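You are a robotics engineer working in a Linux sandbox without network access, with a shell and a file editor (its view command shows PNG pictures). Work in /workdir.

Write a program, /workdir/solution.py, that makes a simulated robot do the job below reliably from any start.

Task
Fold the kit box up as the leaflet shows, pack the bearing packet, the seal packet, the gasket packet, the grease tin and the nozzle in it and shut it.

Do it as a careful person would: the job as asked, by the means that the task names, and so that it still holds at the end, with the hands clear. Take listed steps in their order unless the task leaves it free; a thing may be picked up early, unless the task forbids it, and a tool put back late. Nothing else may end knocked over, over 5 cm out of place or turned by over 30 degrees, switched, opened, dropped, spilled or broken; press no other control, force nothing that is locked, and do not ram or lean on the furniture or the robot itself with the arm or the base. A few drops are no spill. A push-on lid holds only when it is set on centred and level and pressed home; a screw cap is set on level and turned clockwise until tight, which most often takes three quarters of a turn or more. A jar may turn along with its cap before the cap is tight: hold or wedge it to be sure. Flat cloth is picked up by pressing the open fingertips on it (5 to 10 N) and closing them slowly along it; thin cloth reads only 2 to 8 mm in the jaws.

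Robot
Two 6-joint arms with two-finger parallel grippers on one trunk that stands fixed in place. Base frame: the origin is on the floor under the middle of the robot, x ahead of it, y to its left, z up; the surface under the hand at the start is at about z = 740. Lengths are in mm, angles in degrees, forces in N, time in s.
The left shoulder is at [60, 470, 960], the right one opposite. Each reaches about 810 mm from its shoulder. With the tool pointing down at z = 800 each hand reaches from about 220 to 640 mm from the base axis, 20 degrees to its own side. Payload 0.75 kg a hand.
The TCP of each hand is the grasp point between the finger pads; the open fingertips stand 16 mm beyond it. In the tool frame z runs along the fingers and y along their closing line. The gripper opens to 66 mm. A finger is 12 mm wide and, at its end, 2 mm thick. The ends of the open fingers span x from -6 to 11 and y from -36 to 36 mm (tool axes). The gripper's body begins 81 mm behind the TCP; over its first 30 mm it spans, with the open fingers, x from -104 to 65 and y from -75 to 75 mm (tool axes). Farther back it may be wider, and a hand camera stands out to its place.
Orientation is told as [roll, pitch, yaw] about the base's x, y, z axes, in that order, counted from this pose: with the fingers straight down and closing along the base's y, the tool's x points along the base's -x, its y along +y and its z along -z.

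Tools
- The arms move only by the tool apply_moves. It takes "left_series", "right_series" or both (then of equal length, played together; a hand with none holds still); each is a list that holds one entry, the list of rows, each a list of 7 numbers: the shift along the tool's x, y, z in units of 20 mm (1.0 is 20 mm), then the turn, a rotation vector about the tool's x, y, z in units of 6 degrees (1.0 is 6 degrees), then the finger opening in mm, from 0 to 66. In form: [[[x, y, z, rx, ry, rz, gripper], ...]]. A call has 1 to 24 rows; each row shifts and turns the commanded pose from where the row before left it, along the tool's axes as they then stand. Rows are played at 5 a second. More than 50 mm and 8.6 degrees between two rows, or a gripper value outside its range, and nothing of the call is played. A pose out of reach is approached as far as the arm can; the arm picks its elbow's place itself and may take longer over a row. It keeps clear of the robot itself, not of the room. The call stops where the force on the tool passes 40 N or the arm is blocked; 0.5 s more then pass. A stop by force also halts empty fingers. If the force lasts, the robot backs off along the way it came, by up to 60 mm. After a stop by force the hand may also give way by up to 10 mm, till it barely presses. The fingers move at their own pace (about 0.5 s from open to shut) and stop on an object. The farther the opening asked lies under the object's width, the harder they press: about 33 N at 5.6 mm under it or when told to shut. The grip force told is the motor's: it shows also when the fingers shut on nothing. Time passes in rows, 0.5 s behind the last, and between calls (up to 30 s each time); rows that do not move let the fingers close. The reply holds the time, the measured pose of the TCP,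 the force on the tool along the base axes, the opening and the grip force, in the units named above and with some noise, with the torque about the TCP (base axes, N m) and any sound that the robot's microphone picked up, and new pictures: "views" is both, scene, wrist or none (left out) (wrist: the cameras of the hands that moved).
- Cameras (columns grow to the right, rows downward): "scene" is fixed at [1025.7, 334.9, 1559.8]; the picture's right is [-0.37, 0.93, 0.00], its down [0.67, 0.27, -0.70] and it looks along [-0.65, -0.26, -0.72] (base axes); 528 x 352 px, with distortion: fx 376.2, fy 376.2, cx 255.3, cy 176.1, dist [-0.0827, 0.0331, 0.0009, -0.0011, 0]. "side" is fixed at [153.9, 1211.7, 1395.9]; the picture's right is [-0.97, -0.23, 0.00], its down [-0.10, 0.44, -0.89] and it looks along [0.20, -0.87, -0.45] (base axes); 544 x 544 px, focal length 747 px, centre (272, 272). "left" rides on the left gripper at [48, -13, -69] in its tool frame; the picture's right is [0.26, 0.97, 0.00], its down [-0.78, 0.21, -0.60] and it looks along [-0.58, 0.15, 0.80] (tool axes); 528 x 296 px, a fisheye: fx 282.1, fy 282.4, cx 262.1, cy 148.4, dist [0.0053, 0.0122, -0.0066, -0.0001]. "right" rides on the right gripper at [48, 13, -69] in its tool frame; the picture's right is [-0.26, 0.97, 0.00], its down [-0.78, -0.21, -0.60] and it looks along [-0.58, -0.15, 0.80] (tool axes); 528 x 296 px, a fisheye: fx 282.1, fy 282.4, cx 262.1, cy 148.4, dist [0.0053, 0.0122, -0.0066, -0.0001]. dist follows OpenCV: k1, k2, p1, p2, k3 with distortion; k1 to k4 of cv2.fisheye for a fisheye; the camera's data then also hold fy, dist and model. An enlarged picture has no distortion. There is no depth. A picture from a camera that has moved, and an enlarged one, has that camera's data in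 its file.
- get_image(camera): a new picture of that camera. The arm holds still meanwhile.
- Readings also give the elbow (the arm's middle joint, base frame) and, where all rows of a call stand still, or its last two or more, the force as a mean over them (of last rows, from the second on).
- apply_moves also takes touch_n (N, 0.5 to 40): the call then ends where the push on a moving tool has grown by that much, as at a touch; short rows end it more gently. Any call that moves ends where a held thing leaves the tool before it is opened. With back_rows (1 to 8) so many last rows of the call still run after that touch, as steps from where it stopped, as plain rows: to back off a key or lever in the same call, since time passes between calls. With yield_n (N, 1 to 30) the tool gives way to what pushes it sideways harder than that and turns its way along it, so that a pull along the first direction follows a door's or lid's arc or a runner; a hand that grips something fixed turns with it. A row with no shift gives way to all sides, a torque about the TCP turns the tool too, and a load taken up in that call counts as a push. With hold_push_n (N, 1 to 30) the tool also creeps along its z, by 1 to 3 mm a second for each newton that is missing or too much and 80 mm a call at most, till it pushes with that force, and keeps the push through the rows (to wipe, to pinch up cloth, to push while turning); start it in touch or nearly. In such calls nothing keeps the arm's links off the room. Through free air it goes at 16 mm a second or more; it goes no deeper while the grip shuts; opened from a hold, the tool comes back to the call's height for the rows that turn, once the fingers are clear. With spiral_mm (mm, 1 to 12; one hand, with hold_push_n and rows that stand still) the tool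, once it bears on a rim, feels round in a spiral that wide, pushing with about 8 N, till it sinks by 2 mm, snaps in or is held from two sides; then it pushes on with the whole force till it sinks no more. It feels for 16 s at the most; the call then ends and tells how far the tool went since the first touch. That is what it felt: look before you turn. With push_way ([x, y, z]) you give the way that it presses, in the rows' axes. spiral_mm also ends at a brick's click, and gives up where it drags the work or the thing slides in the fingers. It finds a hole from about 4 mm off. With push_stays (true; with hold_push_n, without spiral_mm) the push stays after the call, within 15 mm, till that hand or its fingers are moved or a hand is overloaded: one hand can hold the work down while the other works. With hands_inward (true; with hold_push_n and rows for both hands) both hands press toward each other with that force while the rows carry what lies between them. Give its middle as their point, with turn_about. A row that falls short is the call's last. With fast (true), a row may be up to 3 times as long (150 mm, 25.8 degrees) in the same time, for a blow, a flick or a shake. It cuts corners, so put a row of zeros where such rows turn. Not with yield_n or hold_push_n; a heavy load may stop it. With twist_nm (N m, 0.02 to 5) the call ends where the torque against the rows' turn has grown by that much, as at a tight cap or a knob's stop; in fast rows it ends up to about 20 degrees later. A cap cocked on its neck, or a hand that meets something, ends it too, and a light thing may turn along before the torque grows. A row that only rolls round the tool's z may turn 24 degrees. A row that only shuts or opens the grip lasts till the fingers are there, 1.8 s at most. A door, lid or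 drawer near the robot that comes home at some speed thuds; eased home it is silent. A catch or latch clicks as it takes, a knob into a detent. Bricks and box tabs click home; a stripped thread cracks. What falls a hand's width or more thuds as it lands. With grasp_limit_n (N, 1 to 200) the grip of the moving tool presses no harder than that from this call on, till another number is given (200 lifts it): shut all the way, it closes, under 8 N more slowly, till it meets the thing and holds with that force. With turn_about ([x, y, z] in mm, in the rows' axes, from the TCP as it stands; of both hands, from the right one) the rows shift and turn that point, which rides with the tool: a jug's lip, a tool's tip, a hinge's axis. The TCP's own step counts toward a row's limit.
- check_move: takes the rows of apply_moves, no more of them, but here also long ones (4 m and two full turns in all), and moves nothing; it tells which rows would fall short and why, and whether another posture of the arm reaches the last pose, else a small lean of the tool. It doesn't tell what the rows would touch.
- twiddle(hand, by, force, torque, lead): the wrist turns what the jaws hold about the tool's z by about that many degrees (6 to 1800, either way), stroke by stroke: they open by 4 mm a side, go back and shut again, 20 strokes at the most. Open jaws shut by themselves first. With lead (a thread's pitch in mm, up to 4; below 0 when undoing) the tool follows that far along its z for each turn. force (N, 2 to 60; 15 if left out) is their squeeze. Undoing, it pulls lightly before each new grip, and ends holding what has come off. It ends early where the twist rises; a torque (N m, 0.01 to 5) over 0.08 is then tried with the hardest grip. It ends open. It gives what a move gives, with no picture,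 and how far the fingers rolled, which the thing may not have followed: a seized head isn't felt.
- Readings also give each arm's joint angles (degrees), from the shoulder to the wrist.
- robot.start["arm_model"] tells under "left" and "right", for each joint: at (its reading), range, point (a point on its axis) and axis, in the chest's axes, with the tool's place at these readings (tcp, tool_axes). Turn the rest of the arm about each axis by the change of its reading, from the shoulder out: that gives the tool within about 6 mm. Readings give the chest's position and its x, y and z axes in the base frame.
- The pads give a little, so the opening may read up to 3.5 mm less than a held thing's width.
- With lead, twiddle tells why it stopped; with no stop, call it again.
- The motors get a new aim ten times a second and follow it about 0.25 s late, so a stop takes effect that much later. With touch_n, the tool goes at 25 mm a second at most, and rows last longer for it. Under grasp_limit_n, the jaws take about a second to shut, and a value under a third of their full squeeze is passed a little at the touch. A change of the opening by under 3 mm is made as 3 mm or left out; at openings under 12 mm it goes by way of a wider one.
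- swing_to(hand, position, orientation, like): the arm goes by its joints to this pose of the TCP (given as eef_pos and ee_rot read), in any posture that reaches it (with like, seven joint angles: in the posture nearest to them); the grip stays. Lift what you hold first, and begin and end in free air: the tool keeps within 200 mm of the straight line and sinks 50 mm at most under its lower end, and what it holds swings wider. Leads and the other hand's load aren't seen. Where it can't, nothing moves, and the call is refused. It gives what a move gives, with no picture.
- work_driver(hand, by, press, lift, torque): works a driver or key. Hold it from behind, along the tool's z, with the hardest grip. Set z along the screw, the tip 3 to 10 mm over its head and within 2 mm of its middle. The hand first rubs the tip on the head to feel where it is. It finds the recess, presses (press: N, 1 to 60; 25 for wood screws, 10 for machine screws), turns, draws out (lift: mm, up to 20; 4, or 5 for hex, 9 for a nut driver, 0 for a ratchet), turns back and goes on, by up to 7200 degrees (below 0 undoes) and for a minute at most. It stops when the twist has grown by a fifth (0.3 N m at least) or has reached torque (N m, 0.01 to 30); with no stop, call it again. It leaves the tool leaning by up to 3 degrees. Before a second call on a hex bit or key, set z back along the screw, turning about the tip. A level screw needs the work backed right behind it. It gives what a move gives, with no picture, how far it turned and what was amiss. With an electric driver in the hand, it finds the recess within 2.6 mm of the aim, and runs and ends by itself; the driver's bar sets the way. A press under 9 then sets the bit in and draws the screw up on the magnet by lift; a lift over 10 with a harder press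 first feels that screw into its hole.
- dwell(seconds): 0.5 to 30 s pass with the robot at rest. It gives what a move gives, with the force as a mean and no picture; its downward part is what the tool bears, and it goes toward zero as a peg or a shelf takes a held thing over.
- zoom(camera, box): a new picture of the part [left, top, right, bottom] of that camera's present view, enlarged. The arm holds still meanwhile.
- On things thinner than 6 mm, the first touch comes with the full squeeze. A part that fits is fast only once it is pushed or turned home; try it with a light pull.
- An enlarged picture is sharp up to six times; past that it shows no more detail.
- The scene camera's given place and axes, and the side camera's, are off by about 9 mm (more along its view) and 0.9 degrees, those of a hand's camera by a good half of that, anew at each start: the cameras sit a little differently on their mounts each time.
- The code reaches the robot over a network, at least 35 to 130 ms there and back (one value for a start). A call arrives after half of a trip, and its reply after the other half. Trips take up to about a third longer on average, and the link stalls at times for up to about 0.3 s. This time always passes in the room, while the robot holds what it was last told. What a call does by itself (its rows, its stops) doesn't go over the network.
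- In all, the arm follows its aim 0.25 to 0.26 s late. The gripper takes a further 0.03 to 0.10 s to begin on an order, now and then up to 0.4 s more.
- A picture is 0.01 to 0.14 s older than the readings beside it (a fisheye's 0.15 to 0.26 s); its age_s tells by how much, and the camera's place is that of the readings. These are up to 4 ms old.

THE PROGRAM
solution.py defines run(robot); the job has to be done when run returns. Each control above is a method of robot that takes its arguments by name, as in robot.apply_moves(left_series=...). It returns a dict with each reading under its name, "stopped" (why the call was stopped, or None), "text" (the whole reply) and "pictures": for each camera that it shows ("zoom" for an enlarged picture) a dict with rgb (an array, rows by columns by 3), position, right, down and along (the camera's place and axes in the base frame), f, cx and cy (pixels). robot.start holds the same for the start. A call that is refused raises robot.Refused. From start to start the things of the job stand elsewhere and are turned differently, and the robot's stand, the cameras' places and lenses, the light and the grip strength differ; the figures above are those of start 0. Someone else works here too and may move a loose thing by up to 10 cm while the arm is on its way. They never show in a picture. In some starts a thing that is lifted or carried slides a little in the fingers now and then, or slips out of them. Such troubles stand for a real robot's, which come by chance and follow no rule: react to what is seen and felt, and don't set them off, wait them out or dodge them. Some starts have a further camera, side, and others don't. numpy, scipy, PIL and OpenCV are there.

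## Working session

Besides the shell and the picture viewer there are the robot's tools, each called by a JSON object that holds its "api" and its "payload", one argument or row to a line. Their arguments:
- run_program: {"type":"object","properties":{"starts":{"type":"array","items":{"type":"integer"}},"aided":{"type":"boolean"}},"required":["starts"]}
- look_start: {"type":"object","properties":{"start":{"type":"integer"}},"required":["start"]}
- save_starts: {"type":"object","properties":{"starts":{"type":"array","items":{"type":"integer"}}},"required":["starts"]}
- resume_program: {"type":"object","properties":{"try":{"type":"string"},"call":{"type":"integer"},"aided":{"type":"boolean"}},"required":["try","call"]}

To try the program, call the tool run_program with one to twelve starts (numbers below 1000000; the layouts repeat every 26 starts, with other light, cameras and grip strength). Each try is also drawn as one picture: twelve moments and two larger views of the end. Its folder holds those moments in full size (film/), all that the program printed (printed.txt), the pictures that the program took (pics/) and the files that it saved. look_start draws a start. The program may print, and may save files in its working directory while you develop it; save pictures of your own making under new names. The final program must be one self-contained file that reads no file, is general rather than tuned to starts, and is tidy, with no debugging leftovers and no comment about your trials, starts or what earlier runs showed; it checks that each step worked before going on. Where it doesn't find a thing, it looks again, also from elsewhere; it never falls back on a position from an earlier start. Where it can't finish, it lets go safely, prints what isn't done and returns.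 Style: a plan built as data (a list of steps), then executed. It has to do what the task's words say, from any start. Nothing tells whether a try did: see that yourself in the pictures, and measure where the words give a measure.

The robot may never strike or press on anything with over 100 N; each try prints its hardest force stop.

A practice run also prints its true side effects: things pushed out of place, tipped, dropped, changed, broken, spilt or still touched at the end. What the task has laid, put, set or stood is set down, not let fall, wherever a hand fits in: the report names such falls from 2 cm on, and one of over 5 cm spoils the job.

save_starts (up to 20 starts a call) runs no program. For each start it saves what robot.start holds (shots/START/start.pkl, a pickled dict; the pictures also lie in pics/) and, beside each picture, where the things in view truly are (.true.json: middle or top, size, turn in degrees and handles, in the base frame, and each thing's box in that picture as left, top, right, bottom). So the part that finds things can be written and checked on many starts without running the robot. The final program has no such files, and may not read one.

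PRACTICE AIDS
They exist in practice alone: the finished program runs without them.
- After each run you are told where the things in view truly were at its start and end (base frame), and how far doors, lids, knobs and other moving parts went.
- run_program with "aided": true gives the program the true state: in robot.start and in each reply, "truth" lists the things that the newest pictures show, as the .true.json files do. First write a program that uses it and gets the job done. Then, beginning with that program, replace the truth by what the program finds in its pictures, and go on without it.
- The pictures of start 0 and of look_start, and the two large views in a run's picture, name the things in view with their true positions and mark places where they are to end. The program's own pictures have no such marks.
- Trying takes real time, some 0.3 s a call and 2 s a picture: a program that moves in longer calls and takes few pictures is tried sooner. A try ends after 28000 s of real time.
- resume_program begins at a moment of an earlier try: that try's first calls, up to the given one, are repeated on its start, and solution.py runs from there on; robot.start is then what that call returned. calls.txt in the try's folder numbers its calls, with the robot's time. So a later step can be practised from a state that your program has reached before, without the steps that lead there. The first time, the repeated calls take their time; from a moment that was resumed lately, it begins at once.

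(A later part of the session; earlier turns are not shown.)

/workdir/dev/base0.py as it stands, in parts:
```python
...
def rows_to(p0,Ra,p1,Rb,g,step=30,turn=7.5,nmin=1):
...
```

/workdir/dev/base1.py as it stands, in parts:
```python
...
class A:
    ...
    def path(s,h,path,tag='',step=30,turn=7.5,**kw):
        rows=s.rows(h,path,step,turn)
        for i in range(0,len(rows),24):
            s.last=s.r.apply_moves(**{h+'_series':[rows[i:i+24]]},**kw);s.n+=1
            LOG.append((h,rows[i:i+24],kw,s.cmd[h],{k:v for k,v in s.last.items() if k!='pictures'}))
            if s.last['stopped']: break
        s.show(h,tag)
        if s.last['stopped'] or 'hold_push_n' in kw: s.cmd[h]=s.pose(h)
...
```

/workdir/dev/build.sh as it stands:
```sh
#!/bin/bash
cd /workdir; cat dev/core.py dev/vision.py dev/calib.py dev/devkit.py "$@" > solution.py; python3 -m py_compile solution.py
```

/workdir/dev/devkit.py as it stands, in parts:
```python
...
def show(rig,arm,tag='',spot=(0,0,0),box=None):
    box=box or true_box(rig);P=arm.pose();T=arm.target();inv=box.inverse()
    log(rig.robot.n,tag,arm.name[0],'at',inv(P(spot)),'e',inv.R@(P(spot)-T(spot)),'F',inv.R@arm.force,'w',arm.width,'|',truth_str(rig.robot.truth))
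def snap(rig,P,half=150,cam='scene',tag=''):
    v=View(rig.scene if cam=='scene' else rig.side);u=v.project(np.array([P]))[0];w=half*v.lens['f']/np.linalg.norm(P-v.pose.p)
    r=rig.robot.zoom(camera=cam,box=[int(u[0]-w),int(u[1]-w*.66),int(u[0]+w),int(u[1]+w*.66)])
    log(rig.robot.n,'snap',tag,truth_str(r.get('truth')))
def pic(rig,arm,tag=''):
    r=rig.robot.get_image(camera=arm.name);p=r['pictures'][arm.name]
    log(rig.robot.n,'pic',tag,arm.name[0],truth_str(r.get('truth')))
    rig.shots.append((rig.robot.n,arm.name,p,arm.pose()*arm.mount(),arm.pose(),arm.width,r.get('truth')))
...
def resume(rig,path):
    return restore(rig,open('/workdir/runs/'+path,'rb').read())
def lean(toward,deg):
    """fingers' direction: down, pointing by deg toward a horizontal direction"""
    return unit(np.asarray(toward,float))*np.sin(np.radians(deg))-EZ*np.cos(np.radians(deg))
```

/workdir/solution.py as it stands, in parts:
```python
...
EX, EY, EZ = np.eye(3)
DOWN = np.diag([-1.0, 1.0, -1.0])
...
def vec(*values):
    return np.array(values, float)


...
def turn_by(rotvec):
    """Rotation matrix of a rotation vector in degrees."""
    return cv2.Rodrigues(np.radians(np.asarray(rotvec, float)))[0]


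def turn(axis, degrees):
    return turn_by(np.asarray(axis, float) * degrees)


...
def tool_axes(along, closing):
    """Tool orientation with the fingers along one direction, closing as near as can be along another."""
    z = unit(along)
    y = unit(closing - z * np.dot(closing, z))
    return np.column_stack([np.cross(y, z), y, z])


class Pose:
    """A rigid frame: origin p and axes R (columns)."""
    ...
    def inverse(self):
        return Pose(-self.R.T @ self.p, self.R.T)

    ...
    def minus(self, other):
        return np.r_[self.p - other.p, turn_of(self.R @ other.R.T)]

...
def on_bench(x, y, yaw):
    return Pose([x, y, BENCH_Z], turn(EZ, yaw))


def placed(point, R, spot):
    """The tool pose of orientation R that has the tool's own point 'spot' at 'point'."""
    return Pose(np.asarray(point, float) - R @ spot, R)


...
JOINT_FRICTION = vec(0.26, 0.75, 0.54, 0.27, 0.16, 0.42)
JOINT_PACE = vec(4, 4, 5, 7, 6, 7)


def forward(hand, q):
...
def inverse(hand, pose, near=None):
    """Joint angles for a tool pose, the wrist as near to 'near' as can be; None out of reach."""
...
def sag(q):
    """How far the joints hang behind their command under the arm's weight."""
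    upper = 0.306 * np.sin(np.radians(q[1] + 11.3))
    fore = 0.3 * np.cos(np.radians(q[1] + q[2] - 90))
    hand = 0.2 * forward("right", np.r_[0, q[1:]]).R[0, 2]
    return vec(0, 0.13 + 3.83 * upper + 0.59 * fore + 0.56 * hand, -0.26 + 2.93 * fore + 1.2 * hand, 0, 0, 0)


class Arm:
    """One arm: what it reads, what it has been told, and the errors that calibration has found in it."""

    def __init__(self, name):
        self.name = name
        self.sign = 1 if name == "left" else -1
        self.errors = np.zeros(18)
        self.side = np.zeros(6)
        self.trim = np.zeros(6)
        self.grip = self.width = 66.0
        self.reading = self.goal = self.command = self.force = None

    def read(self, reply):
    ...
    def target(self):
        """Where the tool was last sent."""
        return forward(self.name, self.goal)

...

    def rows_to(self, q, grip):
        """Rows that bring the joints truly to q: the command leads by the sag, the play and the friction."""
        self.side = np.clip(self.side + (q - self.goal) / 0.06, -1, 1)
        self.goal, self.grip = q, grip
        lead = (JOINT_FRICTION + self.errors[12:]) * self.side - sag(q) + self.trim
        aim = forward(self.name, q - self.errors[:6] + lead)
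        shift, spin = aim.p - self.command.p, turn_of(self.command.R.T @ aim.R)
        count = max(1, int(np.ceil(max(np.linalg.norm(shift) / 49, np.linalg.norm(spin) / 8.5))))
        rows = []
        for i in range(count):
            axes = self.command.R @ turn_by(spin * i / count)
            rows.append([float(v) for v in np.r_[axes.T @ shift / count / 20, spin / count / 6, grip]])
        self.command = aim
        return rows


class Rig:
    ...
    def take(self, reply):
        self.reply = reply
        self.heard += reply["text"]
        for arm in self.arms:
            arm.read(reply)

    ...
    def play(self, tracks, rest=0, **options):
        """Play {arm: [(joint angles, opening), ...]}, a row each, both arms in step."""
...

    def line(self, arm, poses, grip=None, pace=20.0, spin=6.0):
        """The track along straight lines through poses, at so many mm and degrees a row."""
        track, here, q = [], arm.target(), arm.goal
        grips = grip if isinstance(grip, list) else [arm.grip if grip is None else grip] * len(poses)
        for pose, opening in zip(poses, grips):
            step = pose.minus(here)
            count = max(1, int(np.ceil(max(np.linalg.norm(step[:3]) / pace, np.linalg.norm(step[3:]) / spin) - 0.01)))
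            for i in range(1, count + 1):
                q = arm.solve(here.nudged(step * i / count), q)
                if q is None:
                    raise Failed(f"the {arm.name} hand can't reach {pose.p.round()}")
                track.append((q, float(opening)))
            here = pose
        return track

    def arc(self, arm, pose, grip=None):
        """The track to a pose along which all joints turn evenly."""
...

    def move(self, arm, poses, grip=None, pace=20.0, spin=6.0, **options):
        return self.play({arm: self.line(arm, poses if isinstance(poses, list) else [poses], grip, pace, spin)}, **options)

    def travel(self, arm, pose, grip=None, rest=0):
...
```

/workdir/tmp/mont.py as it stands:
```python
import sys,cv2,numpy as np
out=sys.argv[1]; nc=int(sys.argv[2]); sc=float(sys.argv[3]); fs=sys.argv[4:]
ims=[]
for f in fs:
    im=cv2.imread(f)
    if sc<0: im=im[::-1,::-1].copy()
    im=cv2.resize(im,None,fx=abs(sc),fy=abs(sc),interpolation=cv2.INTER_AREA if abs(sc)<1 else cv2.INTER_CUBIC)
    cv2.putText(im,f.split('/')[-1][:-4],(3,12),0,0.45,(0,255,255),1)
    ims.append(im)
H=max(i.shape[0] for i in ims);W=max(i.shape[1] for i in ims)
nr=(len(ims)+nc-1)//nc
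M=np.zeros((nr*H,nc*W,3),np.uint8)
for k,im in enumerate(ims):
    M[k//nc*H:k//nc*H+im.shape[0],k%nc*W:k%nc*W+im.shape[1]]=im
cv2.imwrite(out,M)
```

{"api": "resume_program", "payload": {
  "try": "009_start0",
  "call": 31,
  "aided": true
}}

```text
start 0: the program ran to its end; ended at 107 s after 41 calls; force stops 0; side effects: kit box back is still touched; picture: runs/010_start0/film.png
truly, at the start (base frame, mm): kit box middle [395.0, 81.0, 741.0], turned -178.0 degrees; bearing packet middle [542.0, 337.0, 754.0], turned 144.0 degrees; kit box inside top [395.0, 80.0, 743.0], turned -178.0 degrees; seal packet middle [380.0, 363.0, 753.0], turned 2.0 degrees; gasket packet middle [480.0, 474.0, 749.0], turned 61.0 degrees; grease tin middle [295.0, -305.0, 751.0], turned -36.0 degrees; nozzle middle [463.0, -413.0, 755.0], turned -95.0 degrees; kit box back wall middle [398.0, -24.0, 741.0], turned to -0.0 degrees (shut 90.0, open 0.0); kit box right back ear middle [288.0, -26.0, 741.0], turned to 0.0 degrees (shut 90.0, open 0.0); kit box lid middle [401.0, -124.0, 741.0], turned to 0.0 degrees (shut 90.0, open 0.0); kit box right lid wing middle [301.0, -130.0, 741.0], turned to 0.0 degrees (shut 90.0, open 0.0); kit box inner wall middle [391.0, 240.0, 741.0], turned to 0.0 degrees (shut 90.0, open 0.0); kit box right side middle [285.0, 78.0, 741.0], turned to 0.0 degrees (shut 90.0, open 0.0); kit box wall top middle [392.0, 213.0, 741.0], turned to -0.0 degrees (shut 90.0, open 0.0); kit box left back ear middle [508.0, -20.0, 741.0], turned to 0.0 degrees (shut 90.0, open 0.0); kit box front wall middle [392.0, 187.0, 741.0], turned to -0.0 degrees (shut 90.0, open 0.0)
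truly, at the end (base frame, mm): kit box middle [399.0, 88.0, 741.0], turned -178.0 degrees; bearing packet middle [542.0, 337.0, 754.0], turned 144.0 degrees; kit box inside top [399.0, 86.0, 743.0], turned -178.0 degrees; seal packet middle [380.0, 363.0, 753.0], turned 2.0 degrees; gasket packet middle [480.0, 474.0, 749.0], turned 61.0 degrees; grease tin middle [295.0, -305.0, 751.0], turned -36.0 degrees; nozzle middle [463.0, -413.0, 755.0], turned -95.0 degrees; kit box back wall middle [402.0, -18.0, 741.0], turned to -0.0 degrees (shut 90.0, open 0.0); kit box right side middle [289.0, 84.0, 742.0], turned to 0.0 degrees (shut 90.0, open 0.0); kit box right front ear middle [286.0, 192.0, 742.0], turned to 0.0 degrees (shut 90.0, open 0.0); kit box lid middle [405.0, -118.0, 741.0], turned to 0.0 degrees (shut 90.0, open 0.0); kit box right back ear middle [292.0, -20.0, 742.0], turned to 0.0 degrees (shut 90.0, open 0.0); kit box left back ear middle [512.0, -14.0, 742.0], turned to 0.0 degrees (shut 90.0, open 0.0); kit box front wall middle [396.0, 193.0, 742.0], turned to -0.0 degrees (shut 90.0, open 0.0); kit box right lid wing middle [305.0, -124.0, 742.0], turned to 0.0 degrees (shut 90.0, open 0.0); kit box left lid wing middle [505.0, -118.0, 742.0], turned to 0.0 degrees (shut 90.0, open 0.0)
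truly, parts that move: kit box back wall turns from 90 (shut) to 0 (open) degrees: -0 at the start, -0 to -0 on the way, -0 at the end; kit box right back ear turns from 90 (shut) to 0 (open) degrees: 0 at the start, 0 to 0 on the way, 0 at the end; kit box lid turns from 90 (shut) to 0 (open) degrees: 0 at the start, 0 to 0 on the way, 0 at the end; kit box right lid wing turns from 90 (shut) to 0 (open) degrees: 0 at the start, 0 to 0 on the way, 0 at the end; kit box inner wall turns from 90 (shut) to 0 (open) degrees: 0 at the start, 0 to 0 on the way, 0 at the end; kit box right side turns from 90 (shut) to 0 (open) degrees: 0 at the start, 0 to 0 on the way, 0 at the end; kit box wall top turns from 90 (shut) to 0 (open) degrees: -0 at the start, -0 to -0 on the way, -0 at the end; kit box left back ear turns from 90 (shut) to 0 (open) degrees: 0 at the start, 0 to 0 on the way, 0 at the end
```

```bash
cd /workdir; cat runs/010_start0/log.txt; ls runs/010_start0/pics; cat runs/010_start0/calls.txt | tail -12
```

```text
tool x [ 0.  -0.9 -0.4]
tool x [ 0.   1.  -0.3]
33 z10 r at [  -3.8 -103.1   11.2] e [-3.8  1.9  1.2] F [-0.5 -1.1  2.3] w 0.0 | box[395, 81, 741] y2 t0
34 z5 r at [  -2.8 -103.4    6.3] e [-2.8  1.6  1.3] F [-2.9 -2.4  2.4] w 0.0 | box[395, 81, 741] y2 t0
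35 z2 r at [  -2.7 -102.     3.8] e [-2.7  3.   1.8] F [-4.8 -4.4  3.1] w 0.0 | box[395, 82, 741] y2 t0
36 z-1 r at [  -1.9 -101.     3.7] e [-1.9  4.   4.7] F [-5.5 -5.5  5.9] w 0.0 | box[396, 83, 741] y2 t0
37 z-4 r at [ -1.3 -99.9   3.4] e [-1.3  5.1  7.4] F [-5.2 -5.9  8.2] w 0.0 | box[396, 84, 741] y2 t0
38 z-8 r at [  0.6 -98.1   3.6] e [ 0.6  6.9 11.6] F [-5.9 -5.6 10.9] w 0.0 | box[398, 86, 741] y2 t0
39 z10 l at [-141.2   30.4    7.4] e [-2.2  0.4 -2.6] F [ 0.5 -1.1  2. ] w 65.9 | box[398, 86, 741] y2 t0
40 z4 l at [-141.5   31.2    1.6] e [-2.5  1.2 -2.4] F [0.5 0.2 6.1] w 65.9 | box[398, 86, 741] y2 t0
41 z1 l at [-141.4   31.3    1.4] e [-2.4  1.3  0.4] F [-2.   4.8 12.1] w 65.9 | box[398, 86, 741] y2 t0
42 z-1 l at [-141.4   31.5    1.3] e [-2.4  1.5  2.3] F [-3.2  6.6 17.3] w 65.9 | box[398, 86, 741] y2 t0
43 z-3 l at [-141.2   31.6    1.1] e [-2.2  1.6  4.1] F [-5.8 10.  25.3] w 65.9 | box[398, 86, 741] y2 t0
44 x-135 l at [-132.    27.5    4.3] e [ 3.  -2.5  5.3] F [-1.5  3.2  0.3] w 65.9 | box[398, 86, 741] y2 t0
45 x-132 l at [-131.9   28.8    0.7] e [ 0.1 -1.2  1.7] F [-5.6  7.3 10.2] w 65.9 | box[398, 86, 741] y2 t0
46 x-129 l at [-132.    29.     0.7] e [-3.  -1.   1.7] F [-5.6  6.7  9.9] w 65.9 | box[399, 87, 741] y2 t0
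47 pic  l box[399, 87, 741] y2 t0
48 snap  box[399, 87, 741] y2 t0
49 a5 l at [-130.2   29.1    1.7] e [-0.9 -0.9 -0.3] F [ 0.4 -2.3 -3.8] w 65.9 | box[399, 87, 741] y2 t0
50 pic  l box[399, 87, 741] y2 t0
51 a10 l at [-128.    29.7    4.6] e [ 0.8 -0.3 -0.3] F [-0.5  0.2 -3.5] w 65.9 | box[399, 87, 741] y2 t0
52 pic  l box[399, 87, 741] y2 t0
53 a15 l at [-127.5   29.1    7.7] e [ 0.5 -0.9 -0.2] F [ 0.2 -1.7 -3. ] w 65.9 | box[399, 87, 741] y2 t0
54 pic  l box[399, 87, 741] y2 t0
55 a20 l at [-125.8   29.8   10.8] e [ 1.2 -0.2  0. ] F [ 0.1  0.7 -3.5] w 65.9 | box[399, 87, 741] y2 t0
56 pic  l box[399, 87, 741] y2 t0
57 a30 l at [-123.9   29.5   17. ] e [-0.2 -0.5  0.8] F [-0.5 -1.5 -3.9] w 65.9 | box[399, 87, 741] y2 t0
58 pic  l box[399, 87, 741] y2 t0
59 a45 l at [-117.    29.8   23. ] e [-0.  -0.2 -0.3] F [-1.1 -0.3 -4.5] w 65.9 | box[399, 87, 741] y2 t0
60 pic  l box[399, 87, 741] y2 t0
61 a60 l at [-108.8   28.8   29.5] e [-0.8 -1.2  0.7] F [-1.1  0.1 -3.2] w 65.9 | box[399, 87, 741] y2 t0
62 pic  l box[399, 87, 741] y2 t0
63 a75 l at [-98.2  30.1  31. ] e [-0.6  0.1 -1.2] F [-2.7  4.4  2.1] w 65.9 | box[399, 87, 741] y2 t0
64 pic  l box[399, 87, 741] y2 t0
65 a90 l at [-87.6  29.6  32. ] e [-1.1 -0.4 -1.4] F [-2.5  4.1  0.6] w 65.9 | box[399, 87, 741] y2 t0
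66 pic  l box[399, 87, 741] y2 t0
67 snap  box[399, 87, 741] y2 t0
69 pic  l box[399, 87, 741] y2 t0
70 snap  box[399, 87, 741] y2 t0
72 snap  box[399, 88, 741] y2 t0
060_left.json
060_left.png
061_zoom.json
061_zoom.png
064_left.json
064_left.png
066_left.json
066_left.png
068_left.json
068_left.png
070_left.json
070_left.png
073_left.json
073_left.png
075_left.json
075_left.png
077_left.json
077_left.png
080_left.json
080_left.png
082_left.json
082_left.png
083_zoom.json
083_zoom.png
085_left.json
085_left.png
086_zoom.json
086_zoom.png
089_zoom.json
089_zoom.png
61 89.9 s apply_moves
62 90.0 s get_image
63 91.5 s apply_moves
64 91.7 s get_image
65 93.3 s apply_moves
66 93.4 s get_image
67 93.5 s zoom
68 95.9 s apply_moves
69 96.0 s get_image
70 96.1 s zoom
71 106.7 s dwell
72 106.8 s zoom
```

View /workdir/runs/010_start0/film.png

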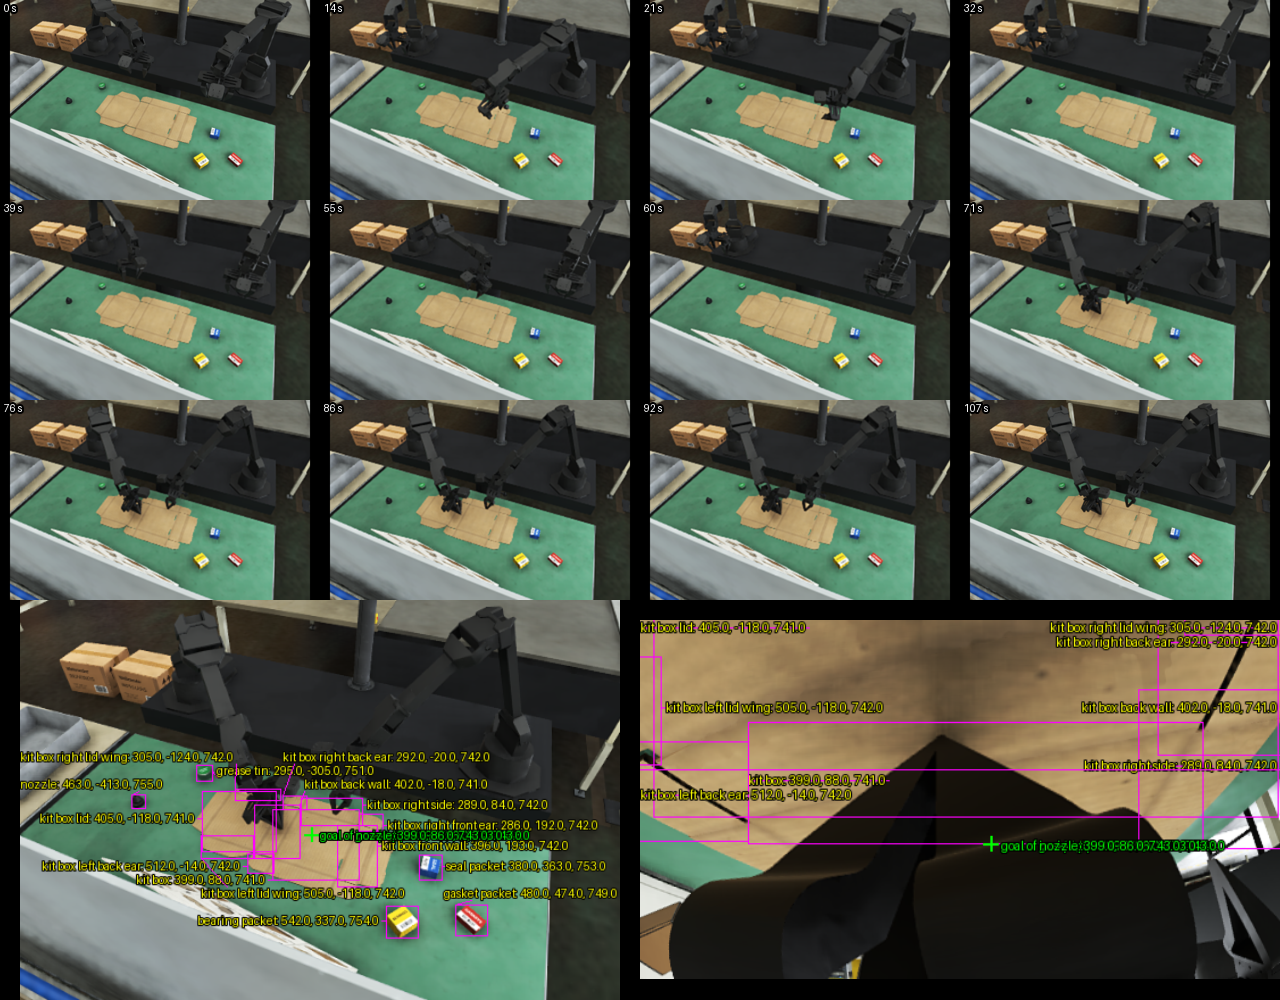

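```bash
cd /workdir; cat > tmp/stiff.py <<'E'
import pickle,sys,numpy as np
sys.path.insert(0,'dev')
from core import *
np.set_printoptions(precision=2,suppress=True,linewidth=200)
def jac(h,q):
    P=forward(h,q);return np.column_stack([forward(h,q+0.01*e).minus(P)*100 for e in np.eye(6)])
X=[];Y=[]
for run,ck in (('009_start0',None),('009_start3',None),('010_start0','009_start0/ck_cal.pkl')):
    cmd={}
    if ck:
        st=pickle.load(open('runs/'+ck,'rb'))[0];cmd={h:Pose(*st[h]['command']) for h in st}
    for name,kw,r in pickle.load(open(f'runs/{run}/calls.pkl','rb')):
        if name=='swing_to':
            cmd[kw['hand']]=Pose(kw['position'],Rotation.from_euler('xyz',kw['orientation'],degrees=True).as_matrix()@DOWN)
        elif name=='apply_moves':
            for h in('left','right'):
                if h+'_series' in kw:
                    for row in kw[h+'_series'][0]:
                        cmd[h]=cmd[h]*Pose(np.array(row[:3])*20,turn_by(np.array(row[3:6])*6))
                    if np.abs(kw[h+'_series'][0][-1][:6]).max()>1e-6: continue
                    a=Arm(h);a.read(r);qc=inverse(h,cmd[h],a.reading)
                    J=jac(h,a.reading)
                    tau=(J[:3].T@a.force)*180/np.pi/1000+J[3:].T@np.array(r[h+'_ft_torque'])
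                    X.append(a.reading-qc-sag(a.reading));Y.append(tau)
X=np.array(X);Y=np.array(Y)
for j in range(6):
    c=np.polyfit(X[:,j],Y[:,j],1);print(j,c,'rms',np.std(Y[:,j]-np.polyval(c,X[:,j])),'range',X[:,j].min(),X[:,j].max())
print(np.c_[X,Y][-26:])
E
python3 tmp/stiff.py; python3 tmp/mont.py tmp/m.png 2 1 runs/010_start0/pics/{060_left,061_zoom,066_left,070_left}.png
```

```text
0 [ 1.05 -0.05] rms 0.3724968809755016 range -0.3322764477292708 0.7292810029396364
1 [1.46 0.11] rms 1.4707237414248098 range -1.717286825107673 0.9402255791069114
2 [2.3  0.34] rms 0.9270925555678805 range -0.7429037991619505 1.2666965312133946
3 [-0.02  0.01] rms 0.10285228714116393 range -0.7381752479099575 0.7114051455074947
4 [-0.16  0.49] rms 0.9921854819394916 range -0.7013278243356638 0.8890575275966146
5 [ 0.12 -0.01] rms 0.050914170147495254 range -0.5073022553129647 0.8843211236939759
[[-0.08 -0.43  0.08 -0.01  0.58  0.43 -0.08  0.08  1.78  0.08  0.95  0.06]
 [ 0.06 -0.92  0.8  -0.27  0.07  0.42  0.87  0.62  2.13 -0.07  1.34  0.02]
 [ 0.07 -0.96 -0.03 -0.04  0.38  0.26 -0.11 -0.97 -0.19  0.05  0.2   0.02]
 [ 0.08 -1.02  0.45 -0.28  0.07  0.28  0.41 -0.51  0.73  0.05  0.7   0.05]
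 [ 0.08 -0.91  0.49  0.03  0.25  0.06  0.51 -0.35  1.52 -0.05  1.15  0.05]
 [ 0.06 -1.16  0.43  0.11  0.36  0.2   0.48 -1.64  1.16 -0.01  1.29  0.04]
 [ 0.06 -1.4   0.37  0.2   0.41  0.15  0.2  -2.88  0.52  0.09  1.21  0.07]
 [ 0.08 -1.72  0.14  0.12  0.4   0.3   0.71 -4.37 -0.22  0.27  1.26  0.01]
 [ 0.   -0.39 -0.55  0.21  0.17 -0.3   0.05 -1.03 -0.95  0.01 -0.31  0.01]
 [ 0.   -0.51 -0.36  0.04  0.1  -0.2  -0.17 -2.38 -1.24 -0.01 -0.18 -0.01]
 [-0.   -0.97 -0.24  0.07  0.49 -0.24 -0.   -3.79 -0.25 -0.01  0.54 -0.07]
 [ 0.01 -1.29 -0.14  0.01  0.79 -0.21  0.12 -5.34 -0.29  0.06  0.83 -0.04]
 [ 0.01 -1.61  0.07 -0.08  0.89 -0.31  0.62 -7.58 -0.01  0.03  1.4  -0.17]
 [ 0.1  -0.01  0.32 -0.36 -0.07  0.11 -0.05  0.47  1.37 -0.04  0.58 -0.04]
 [ 0.38 -0.95  0.37 -0.55  0.08  0.73  0.75 -2.42  1.71  0.17  1.22  0.01]
 [ 0.73 -1.06  0.58 -0.5   0.18  0.88  0.8  -2.45  1.49  0.22  1.09  0.06]
 [ 0.25  0.86 -0.11 -0.35 -0.01  0.49  0.24  1.19 -0.07  0.16 -0.21  0.11]
 [ 0.18  0.93  0.2  -0.03  0.11 -0.19  0.13  1.53  0.96  0.02  0.23 -0.  ]
 [ 0.24  0.94  0.15 -0.    0.11 -0.17  0.28  1.    0.05  0.04 -0.12  0.  ]
 [ 0.19  0.85  0.26 -0.44  0.05  0.2  -0.17  1.63  1.11 -0.03  0.34 -0.02]
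 [ 0.33  0.67  0.42 -0.36  0.05  0.64  0.47  1.49  0.52  0.12  0.02  0.04]
 [ 0.18  0.88  0.34  0.29  0.03 -0.13  0.47  1.99  1.26  0.07  0.3   0.01]
 [ 0.24  0.77  0.31  0.71  0.09 -0.46  0.33  1.49  1.08  0.12  0.29  0.06]
 [ 0.24 -0.6   0.59  0.06 -0.31  0.29 -0.07 -0.19  1.47  0.04  0.74  0.05]
 [ 0.32 -0.48  0.36  0.12  0.    0.01 -0.1   0.46  1.75  0.02  0.82  0.03]
 [-0.25  0.63 -0.19  0.39  0.05 -0.29  0.01  0.15 -1.72 -0.01 -0.83  0.01]]
```

View /workdir/tmp/m.png

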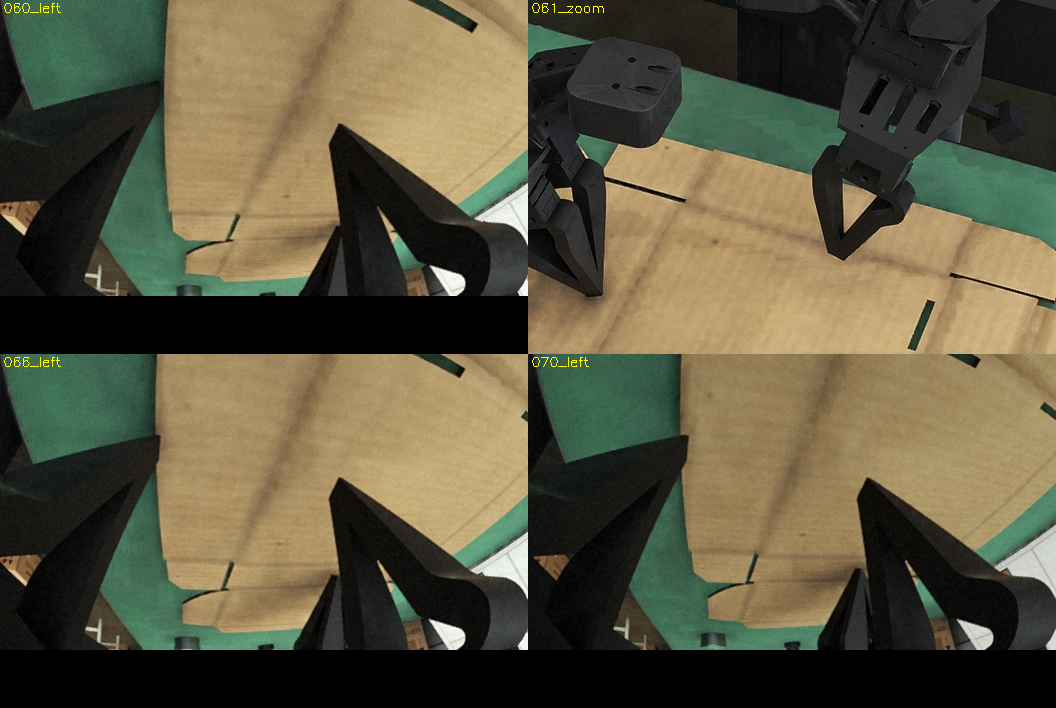

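```bash
cd /workdir; python3 - <<'E'
import re
s=open('dev/core.py').read()
s=s.replace("JOINT_PACE = vec(4, 4, 5, 7, 6, 7)\n","JOINT_STIFFNESS = vec(0.75, 4.6, 3.96, 1.36, 0.65, 0.18)\nJOINT_PACE = vec(4, 4, 5, 7, 6, 7)\nTIP = vec(3.3, 0, 16)\nNO_PUSH = np.zeros(3)\n")
s=s.replace('''class Arm:
    """One arm''','''def give(hand, q, force):
    """How far the joints give way while the fingertips push with a force."""
    here = forward(hand, q)(TIP)
    levers = np.array([forward(hand, q + 0.01 * e)(TIP) - here for e in np.eye(6)]) / np.radians(0.01) / 1000
    return levers @ force / JOINT_STIFFNESS


class Arm:
    """One arm''')
s=s.replace('''        self.grip = self.width = 66.0
''','''        self.grip = self.width = 66.0
        self.push = NO_PUSH
''')
s=s.replace('''    def rows_to(self, q, grip):
        """Rows that bring the joints truly to q: the command leads by the sag, the play and the friction."""
        self.side = np.clip(self.side + (q - self.goal) / 0.06, -1, 1)
        self.goal, self.grip = q, grip
        lead = (JOINT_FRICTION + self.errors[12:]) * self.side - sag(q) + self.trim
''','''    def rows_to(self, q, grip, push=NO_PUSH):
        """Rows that bring the joints truly to q: the command leads by the sag, the play, the friction and the push."""
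        self.side = np.clip(self.side + (q - self.goal) / 0.06, -1, 1)
        self.goal, self.grip, self.push = q, grip, push
        lead = (JOINT_FRICTION + self.errors[12:]) * self.side - sag(q) + self.trim
        if np.any(push):
            lead = lead + give(self.name, q, push)
''')
s=s.replace('''    def line(self, arm, poses, grip=None, pace=20.0, spin=6.0):
        """The track along straight lines through poses, at so many mm and degrees a row."""
        track, here, q = [], arm.target(), arm.goal
        grips = grip if isinstance(grip, list) else [arm.grip if grip is None else grip] * len(poses)
        for pose, opening in zip(poses, grips):
            step = pose.minus(here)
            count = max(1, int(np.ceil(max(np.linalg.norm(step[:3]) / pace, np.linalg.norm(step[3:]) / spin) - 0.01)))
''','''    def line(self, arm, poses, grip=None, pace=20.0, spin=6.0, push=NO_PUSH):
        """The track along straight lines through poses, at so many mm and degrees a row."""
        track, here, q, pushed = [], arm.target(), arm.goal, arm.push
        grips = grip if isinstance(grip, list) else [arm.grip if grip is None else grip] * len(poses)
        for pose, opening, force in zip(poses, grips, push if isinstance(push, list) else [push] * len(poses)):
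            step = pose.minus(here)
            count = max(1, int(np.ceil(max(np.linalg.norm(step[:3]) / pace, np.linalg.norm(step[3:]) / spin,
                                           np.linalg.norm(force - pushed) / 3) - 0.01)))
''')
s=s.replace('''                track.append((q, float(opening)))
            here = pose
''','''                track.append((q, float(opening), pushed + (force - pushed) * i / count))
            here, pushed = pose, force
''')
s=s.replace('''    def move(self, arm, poses, grip=None, pace=20.0, spin=6.0, **options):
        return self.play({arm: self.line(arm, poses if isinstance(poses, list) else [poses], grip, pace, spin)}, **options)
''','''    def move(self, arm, poses, grip=None, pace=20.0, spin=6.0, push=NO_PUSH, **options):
        return self.play({arm: self.line(arm, poses if isinstance(poses, list) else [poses], grip, pace, spin, push)}, **options)
''')
open('dev/core.py','w').write(s)
E
cat > tmp/e.py <<'E'
def experiment(rig):
    place=resume(rig,'009_start0/ck_cal.pkl');box=on_bench(*place)
    L,R=rig.left,rig.right
    Rr=box.R@tool_axes(lean(EY,25),-EX)
    tipc=vec(8,0,16)
    hp=lambda z:placed(box(vec(0,-105,z)),Rr,tipc)
    Rl=box.R@turn(EY,-10)@tool_axes(lean(-EY,5),EX)
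    sp=vec(8,-33,16)
    lp=lambda x,z:placed(box(vec(x,30,z)),Rl,sp)
    rig.play({R:rig.arc(R,hp(40),0),L:rig.arc(L,lp(-139,40),66)},rest=1)
    rig.move(R,[hp(10),hp(3)],pace=8,rest=1);show(rig,R,'touch',tipc,box)
    for f in (5,10,15):
        rig.move(R,hp(3),push=-f*EZ,rest=1);show(rig,R,f'f{f}',tipc,box)
    for z in (10,4,1.5):
        rig.move(L,lp(-139,z),rest=1);show(rig,L,f'z{z}',sp,box)
    rig.move(L,lp(-133,1.5),pace=2,rest=1);show(rig,L,f'x',sp,box)
    for f in (2,4):
        rig.move(L,lp(-133,1.5),push=f*box.R[:,0],rest=1);show(rig,L,f'f{f}',sp,box)
    pic(rig,L)
    for a in (5,10,15,20,30,45,60,75,90):
        r=46 if a<25 else 42
        s,c=np.sin(np.radians(a)),np.cos(np.radians(a))
        rig.move(L,lp(-86.5-r*c,1.5+r*s*(1 if a<25 else .8)),pace=3,push=box.R[:,0]*(4 if a<25 else 1),rest=1);show(rig,L,f'a{a}',sp,box)
        pic(rig,L)
    snap(rig,box(vec(-100,0,0)))
    rig.move(L,lp(-125,30),pace=5,rest=1);pic(rig,L);snap(rig,box(vec(-100,0,0)))
    rig.take(rig.robot.dwell(seconds=10));snap(rig,box(vec(-100,0,0)))
E
dev/build.sh tmp/e.py
```

```text
(no output)
```

{"api": "resume_program", "payload": {
  "try": "009_start0",
  "call": 31,
  "aided": true
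}}

```text
start 0: the program ran to its end; ended at 105 s after 36 calls; force stops 0; side effects: kit box back is still touched; picture: runs/011_start0/film.png
truly, at the start (base frame, mm): kit box middle [395.0, 81.0, 741.0], turned -178.0 degrees; bearing packet middle [542.0, 337.0, 754.0], turned 144.0 degrees; kit box inside top [395.0, 80.0, 743.0], turned -178.0 degrees; seal packet middle [380.0, 363.0, 753.0], turned 2.0 degrees; gasket packet middle [480.0, 474.0, 749.0], turned 61.0 degrees; grease tin middle [295.0, -305.0, 751.0], turned -36.0 degrees; nozzle middle [463.0, -413.0, 755.0], turned -95.0 degrees; kit box back wall middle [398.0, -24.0, 741.0], turned to -0.0 degrees (shut 90.0, open 0.0); kit box right back ear middle [288.0, -26.0, 741.0], turned to 0.0 degrees (shut 90.0, open 0.0); kit box lid middle [401.0, -124.0, 741.0], turned to 0.0 degrees (shut 90.0, open 0.0); kit box right lid wing middle [301.0, -130.0, 741.0], turned to 0.0 degrees (shut 90.0, open 0.0); kit box inner wall middle [391.0, 240.0, 741.0], turned to 0.0 degrees (shut 90.0, open 0.0); kit box right side middle [285.0, 78.0, 741.0], turned to 0.0 degrees (shut 90.0, open 0.0); kit box wall top middle [392.0, 213.0, 741.0], turned to -0.0 degrees (shut 90.0, open 0.0); kit box left back ear middle [508.0, -20.0, 741.0], turned to 0.0 degrees (shut 90.0, open 0.0); kit box front wall middle [392.0, 187.0, 741.0], turned to -0.0 degrees (shut 90.0, open 0.0)
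truly, at the end (base frame, mm): kit box middle [401.0, 81.0, 741.0], turned 180.0 degrees; bearing packet middle [542.0, 337.0, 754.0], turned 144.0 degrees; kit box inside top [401.0, 79.0, 743.0], turned 180.0 degrees; seal packet middle [380.0, 363.0, 753.0], turned 2.0 degrees; gasket packet middle [480.0, 474.0, 749.0], turned 61.0 degrees; grease tin middle [295.0, -305.0, 751.0], turned -36.0 degrees; nozzle middle [463.0, -413.0, 755.0], turned -95.0 degrees; kit box back wall middle [401.0, -24.0, 741.0], turned to -0.0 degrees (shut 90.0, open 0.0); kit box right side middle [291.0, 82.0, 742.0], turned to 1.1 degrees (shut 90.0, open 0.0); kit box right front ear middle [292.0, 189.0, 742.0], turned to -0.0 degrees (shut 90.0, open 0.0); kit box lid middle [400.0, -124.0, 742.0], turned to 0.0 degrees (shut 90.0, open 0.0); kit box right back ear middle [291.0, -23.0, 743.0], turned to 1.2 degrees (shut 90.0, open 0.0); kit box left back ear middle [511.0, -24.0, 742.0], turned to 1.2 degrees (shut 90.0, open 0.0); kit box front wall middle [402.0, 186.0, 742.0], turned to 0.1 degrees (shut 90.0, open 0.0); kit box right lid wing middle [300.0, -127.0, 742.0], turned to 0.0 degrees (shut 90.0, open 0.0); kit box left lid wing middle [500.0, -128.0, 742.0], turned to 0.0 degrees (shut 90.0, open 0.0)
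truly, parts that move: kit box back wall turns from 90 (shut) to 0 (open) degrees: -0 at the start, -0 to 1.4 on the way, -0 at the end; kit box right back ear turns from 90 (shut) to 0 (open) degrees: 0 at the start, 0 to 1.3 on the way, 1.2 at the end; kit box lid turns from 90 (shut) to 0 (open) degrees: 0 at the start, 0 to 0 on the way, 0 at the end; kit box right lid wing turns from 90 (shut) to 0 (open) degrees: 0 at the start, 0 to 0 on the way, 0 at the end; kit box inner wall turns from 90 (shut) to 0 (open) degrees: 0 at the start, 0 to 0 on the way, 0 at the end; kit box right side turns from 90 (shut) to 0 (open) degrees: 0 at the start, 0 to 2.3 on the way, 1.1 at the end; kit box wall top turns from 90 (shut) to 0 (open) degrees: -0 at the start, -0 to -0 on the way, -0 at the end; kit box left back ear turns from 90 (shut) to 0 (open) degrees: 0 at the start, 0 to 1.4 on the way, 1.2 at the end
```

```bash
cd /workdir; d=$(ls -d runs/*|tail -1); cat $d/log.txt; ls $d/pics/*.png | xargs -n1 basename | tr '\n' ' '
```

```text
33 touch r at [  -3.4 -103.3    4.1] e [-3.4  1.7  1.1] F [-5.  -5.7  3.5] w 0.0 | box[395, 82, 742] y2 t0
34 f5 r at [  -3.1 -102.8    3.8] e [-3.1  2.2  0.8] F [-4.  -2.9  6.9] w 0.0 | box[396, 82, 741] y2 t0
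35 f10 r at [  -3.  -102.8    3.6] e [-3.   2.2  0.6] F [-1.6 -1.9 10.9] w 0.0 | box[396, 82, 741] y2 t0
36 f15 r at [  -2.8 -102.7    3.4] e [-2.8  2.3  0.4] F [-0.9 -1.1 16.8] w 0.0 | box[396, 82, 741] y2 t0
37 z10 l at [-140.5   29.     9.5] e [-1.5 -1.  -0.5] F [ 0.8 -1.   3. ] w 65.9 | box[396, 82, 741] y2 t0
38 z4 l at [-140.8   29.9    2.3] e [-1.8 -0.1 -1.7] F [ 0.8 -0.8  2.4] w 65.9 | box[396, 82, 741] y2 t0
39 z1.5 l at [-140.7   30.     1.5] e [-1.7  0.  -0. ] F [0.7 0.4 8.3] w 65.9 | box[396, 82, 741] y2 t0
40 x l at [-138.9   29.6    0.8] e [-5.9 -0.4 -0.7] F [-4.8  5.   5.9] w 65.9 | box[396, 82, 741] y2 t0
41 f2 l at [-133.    31.1    0.7] e [-0.   1.1 -0.8] F [-6.3  3.9  3.8] w 65.9 | box[396, 82, 742] y1 t0
42 f4 l at [-132.7   31.4    0.6] e [ 0.3  1.4 -0.9] F [-9.9  3.2  5.7] w 65.9 | box[396, 82, 741] y1 t0
43 pic  l box[396, 82, 741] y1 t0
44 a5 l at [-126.5   33.4    3.3] e [ 5.9  3.4 -2.2] F [-3.7  1.4 -4.1] w 65.9 | box[401, 81, 742] y0 t0 RS=1
45 pic  l box[401, 81, 742] y0 t0 RS=1
46 a10 l at [-126.1   33.3    7.1] e [ 5.7  3.3 -2.4] F [-3.2  0.  -3.7] w 65.9 | box[401, 81, 744] y0 t1 BW=1 LBE=1 RBE=1 RS=2
47 pic  l box[401, 81, 744] y0 t1 BW=1 LBE=1 RBE=1 RS=2
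48 a15 l at [-115.7   33.9   14. ] e [15.2  3.9  0.6] F [-1.   0.7 -3.4] w 65.9 | box[401, 81, 741] y0 t0 LBE=1 RBE=1 RS=1
49 pic  l box[401, 81, 741] y0 t0 LBE=1 RBE=1 RS=1
50 a20 l at [-115.6   34.1   17.8] e [14.1  4.1  0.6] F [ 0.1  0.4 -3.3] w 65.9 | box[401, 81, 741] y0 t0 LBE=1 RBE=1 RS=1
51 pic  l box[401, 81, 741] y0 t0 LBE=1 RBE=1 RS=1
52 a30 l at [-116.    32.3   17.6] e [ 6.9  2.3 -0.7] F [-3.3  3.8  1.6] w 65.9 | box[401, 81, 741] y0 t0 LBE=1 RBE=1 RS=1
53 pic  l box[401, 81, 741] y0 t0 LBE=1 RBE=1 RS=1
54 a45 l at [-112.1   29.6   25.6] e [ 4.1 -0.4  0.3] F [ 0.5 -1.4 -4.9] w 65.9 | box[401, 81, 741] y0 t0 LBE=1 RBE=1 RS=1
55 pic  l box[401, 81, 741] y0 t0 LBE=1 RBE=1 RS=1
56 a60 l at [-104.    30.3   30.9] e [3.5 0.3 0.3] F [-0.3  0.3 -3.8] w 65.9 | box[401, 81, 741] y0 t0 LBE=1 RBE=1 RS=1
57 pic  l box[401, 81, 741] y0 t0 LBE=1 RBE=1 RS=1
58 a75 l at [-94.4  31.2  33.3] e [ 3.   1.2 -0.6] F [-2.3  4.4  0.7] w 65.9 | box[401, 81, 741] y0 t0 LBE=1 RBE=1 RS=1
59 pic  l box[401, 81, 741] y0 t0 LBE=1 RBE=1 RS=1
60 a90 l at [-83.2  30.9  34.7] e [ 3.3  0.9 -0.4] F [-3.7  3.6  1.3] w 65.9 | box[401, 81, 741] y0 t0 LBE=1 RBE=1 RS=1
61 pic  l box[401, 81, 741] y0 t0 LBE=1 RBE=1 RS=1
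62 snap  box[401, 81, 741] y0 t0 LBE=1 RBE=1 RS=1
64 pic  l box[401, 81, 741] y0 t0 LBE=1 RBE=1 RS=1
65 snap  box[401, 81, 741] y0 t0 LBE=1 RBE=1 RS=1
67 snap  box[401, 81, 741] y0 t0 LBE=1 RBE=1 RS=1
056_left.png 058_left.png 060_left.png 062_left.png 065_left.png 067_left.png 069_left.png 072_left.png 074_left.png 076_left.png 077_zoom.png 080_left.png 081_zoom.png 084_zoom.png 
```

```bash
cd /workdir
cat > tmp/e.py <<'E'
def experiment(rig):
    place=resume(rig,'009_start0/ck_cal.pkl');box=on_bench(*place)
    L,R=rig.left,rig.right
    X=box.R[:,0]
    Rr=box.R@tool_axes(lean(vec(0.4,1,0),30),vec(-1,0.4,0))
    tipc=vec(8,0,16)
    hp=lambda z:placed(box(vec(45,-20,z)),Rr,tipc)
    Rl=box.R@turn(EY,-10)@tool_axes(lean(-EY,15),EX)
    sp=vec(8,-33,16)
    lp=lambda x,z:placed(box(vec(x,40,z)),Rl,sp)
    rig.play({R:rig.arc(R,hp(40),0),L:rig.arc(L,lp(-139,40),66)},rest=1)
    rig.move(R,[hp(10),hp(3.5)],pace=8,rest=1);show(rig,R,'touch',tipc,box)
    rig.move(R,hp(3.5),push=-20*EZ-1.5*X,rest=1);show(rig,R,f'f',tipc,box)
    for z in (10,4,2):
        rig.move(L,lp(-139,z),rest=1);show(rig,L,f'z{z}',sp,box)
    rig.move(L,lp(-133,2),pace=2,push=3*X,rest=1);show(rig,L,f'x',sp,box)
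    pic(rig,L)
    for a in (5,10,15,20,30,45,60,75,90):
        r=46.5 if a<50 else 42
        s,c=np.sin(np.radians(a)),np.cos(np.radians(a))
        rig.move(L,lp(-86.5-r*c,1+r*s*(1 if a<50 else .95 if a<80 else .9)),pace=3,push=(X*c-EZ*s)*3*(a<50)+(X*s+EZ*c)*0.5,rest=1);show(rig,L,f'a{a}',sp,box)
        pic(rig,L)
    snap(rig,box(vec(-100,0,0)))
    rig.move(L,lp(-125,30),pace=5,rest=1);pic(rig,L);snap(rig,box(vec(-100,0,0)))
    rig.take(rig.robot.dwell(seconds=10));snap(rig,box(vec(-100,0,0)))
    for x in (-75,-65,-55):
        rig.move(L,lp(x,28),pace=5,push=X,rest=1);show(rig,L,f'x{x}',sp,box);pic(rig,L)
        rig.move(L,lp(-115,30),pace=5,rest=1);pic(rig,L)
        rig.take(rig.robot.dwell(seconds=10));snap(rig,box(vec(-100,0,0)))
E
dev/build.sh tmp/e.py
```

```text
(no output)
```

{"api": "resume_program", "payload": {
  "try": "009_start0",
  "call": 31,
  "aided": true
}}

```text
start 0: the program ran to its end; ended at 152 s after 50 calls; force stops 0; side effects: kit box is still touched; picture: runs/012_start0/film.png
truly, at the start (base frame, mm): kit box middle [395.0, 81.0, 741.0], turned -178.0 degrees; bearing packet middle [542.0, 337.0, 754.0], turned 144.0 degrees; kit box inside top [395.0, 80.0, 743.0], turned -178.0 degrees; seal packet middle [380.0, 363.0, 753.0], turned 2.0 degrees; gasket packet middle [480.0, 474.0, 749.0], turned 61.0 degrees; grease tin middle [295.0, -305.0, 751.0], turned -36.0 degrees; nozzle middle [463.0, -413.0, 755.0], turned -95.0 degrees; kit box back wall middle [398.0, -24.0, 741.0], turned to -0.0 degrees (shut 90.0, open 0.0); kit box right back ear middle [288.0, -26.0, 741.0], turned to 0.0 degrees (shut 90.0, open 0.0); kit box lid middle [401.0, -124.0, 741.0], turned to 0.0 degrees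 (shut 90.0, open 0.0); kit box right lid wing middle [301.0, -130.0, 741.0], turned to 0.0 degrees (shut 90.0, open 0.0); kit box inner wall middle [391.0, 240.0, 741.0], turned to 0.0 degrees (shut 90.0, open 0.0); kit box right side middle [285.0, 78.0, 741.0], turned to 0.0 degrees (shut 90.0, open 0.0); kit box wall top middle [392.0, 213.0, 741.0], turned to -0.0 degrees (shut 90.0, open 0.0); kit box left back ear middle [508.0, -20.0, 741.0], turned to 0.0 degrees (shut 90.0, open 0.0); kit box front wall middle [392.0, 187.0, 741.0], turned to -0.0 degrees (shut 90.0, open 0.0)
truly, at the end (base frame, mm): kit box middle [392.0, 80.0, 741.0], turned -179.0 degrees; bearing packet middle [542.0, 337.0, 754.0], turned 144.0 degrees; kit box inside top [392.0, 78.0, 743.0], turned -179.0 degrees; seal packet middle [380.0, 363.0, 753.0], turned 2.0 degrees; gasket packet middle [480.0, 474.0, 749.0], turned 61.0 degrees; grease tin middle [295.0, -305.0, 751.0], turned -36.0 degrees; nozzle middle [463.0, -413.0, 755.0], turned -95.0 degrees; kit box right side middle [282.0, 78.0, 742.0], turned to 0.0 degrees (shut 90.0, open 0.0); kit box left side middle [502.0, 82.0, 742.0], turned to 0.0 degrees (shut 90.0, open 0.0); kit box right front ear middle [280.0, 185.0, 742.0], turned to 0.0 degrees (shut 90.0, open 0.0); kit box back wall middle [394.0, -26.0, 741.0], turned to 0.0 degrees (shut 90.0, open 0.0); kit box left back ear middle [504.0, -23.0, 742.0], turned to 0.0 degrees (shut 90.0, open 0.0); kit box front wall middle [390.0, 185.0, 742.0], turned to 0.0 degrees (shut 90.0, open 0.0); kit box wall top middle [390.0, 212.0, 742.0], turned to -0.0 degrees (shut 90.0, open 0.0); kit box left front ear middle [500.0, 189.0, 742.0], turned to 0.0 degrees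 (shut 90.0, open 0.0); kit box right back ear middle [284.0, -27.0, 742.0], turned to 0.0 degrees (shut 90.0, open 0.0)
truly, parts that move: kit box back wall turns from 90 (shut) to 0 (open) degrees: -0 at the start, -0 to -0 on the way, 0 at the end; kit box right back ear turns from 90 (shut) to 0 (open) degrees: 0 at the start, 0 to 0 on the way, 0 at the end; kit box lid turns from 90 (shut) to 0 (open) degrees: 0 at the start, 0 to 0 on the way, 0 at the end; kit box right lid wing turns from 90 (shut) to 0 (open) degrees: 0 at the start, 0 to 0 on the way, 0 at the end; kit box inner wall turns from 90 (shut) to 0 (open) degrees: 0 at the start, 0 to 0 on the way, -0 at the end; kit box right side turns from 90 (shut) to 0 (open) degrees: 0 at the start, 0 to 6.1 on the way, 0 at the end; kit box wall top turns from 90 (shut) to 0 (open) degrees: -0 at the start, -0 to -0 on the way, -0 at the end; kit box left back ear turns from 90 (shut) to 0 (open) degrees: 0 at the start, 0 to 0 on the way, 0 at the end
```

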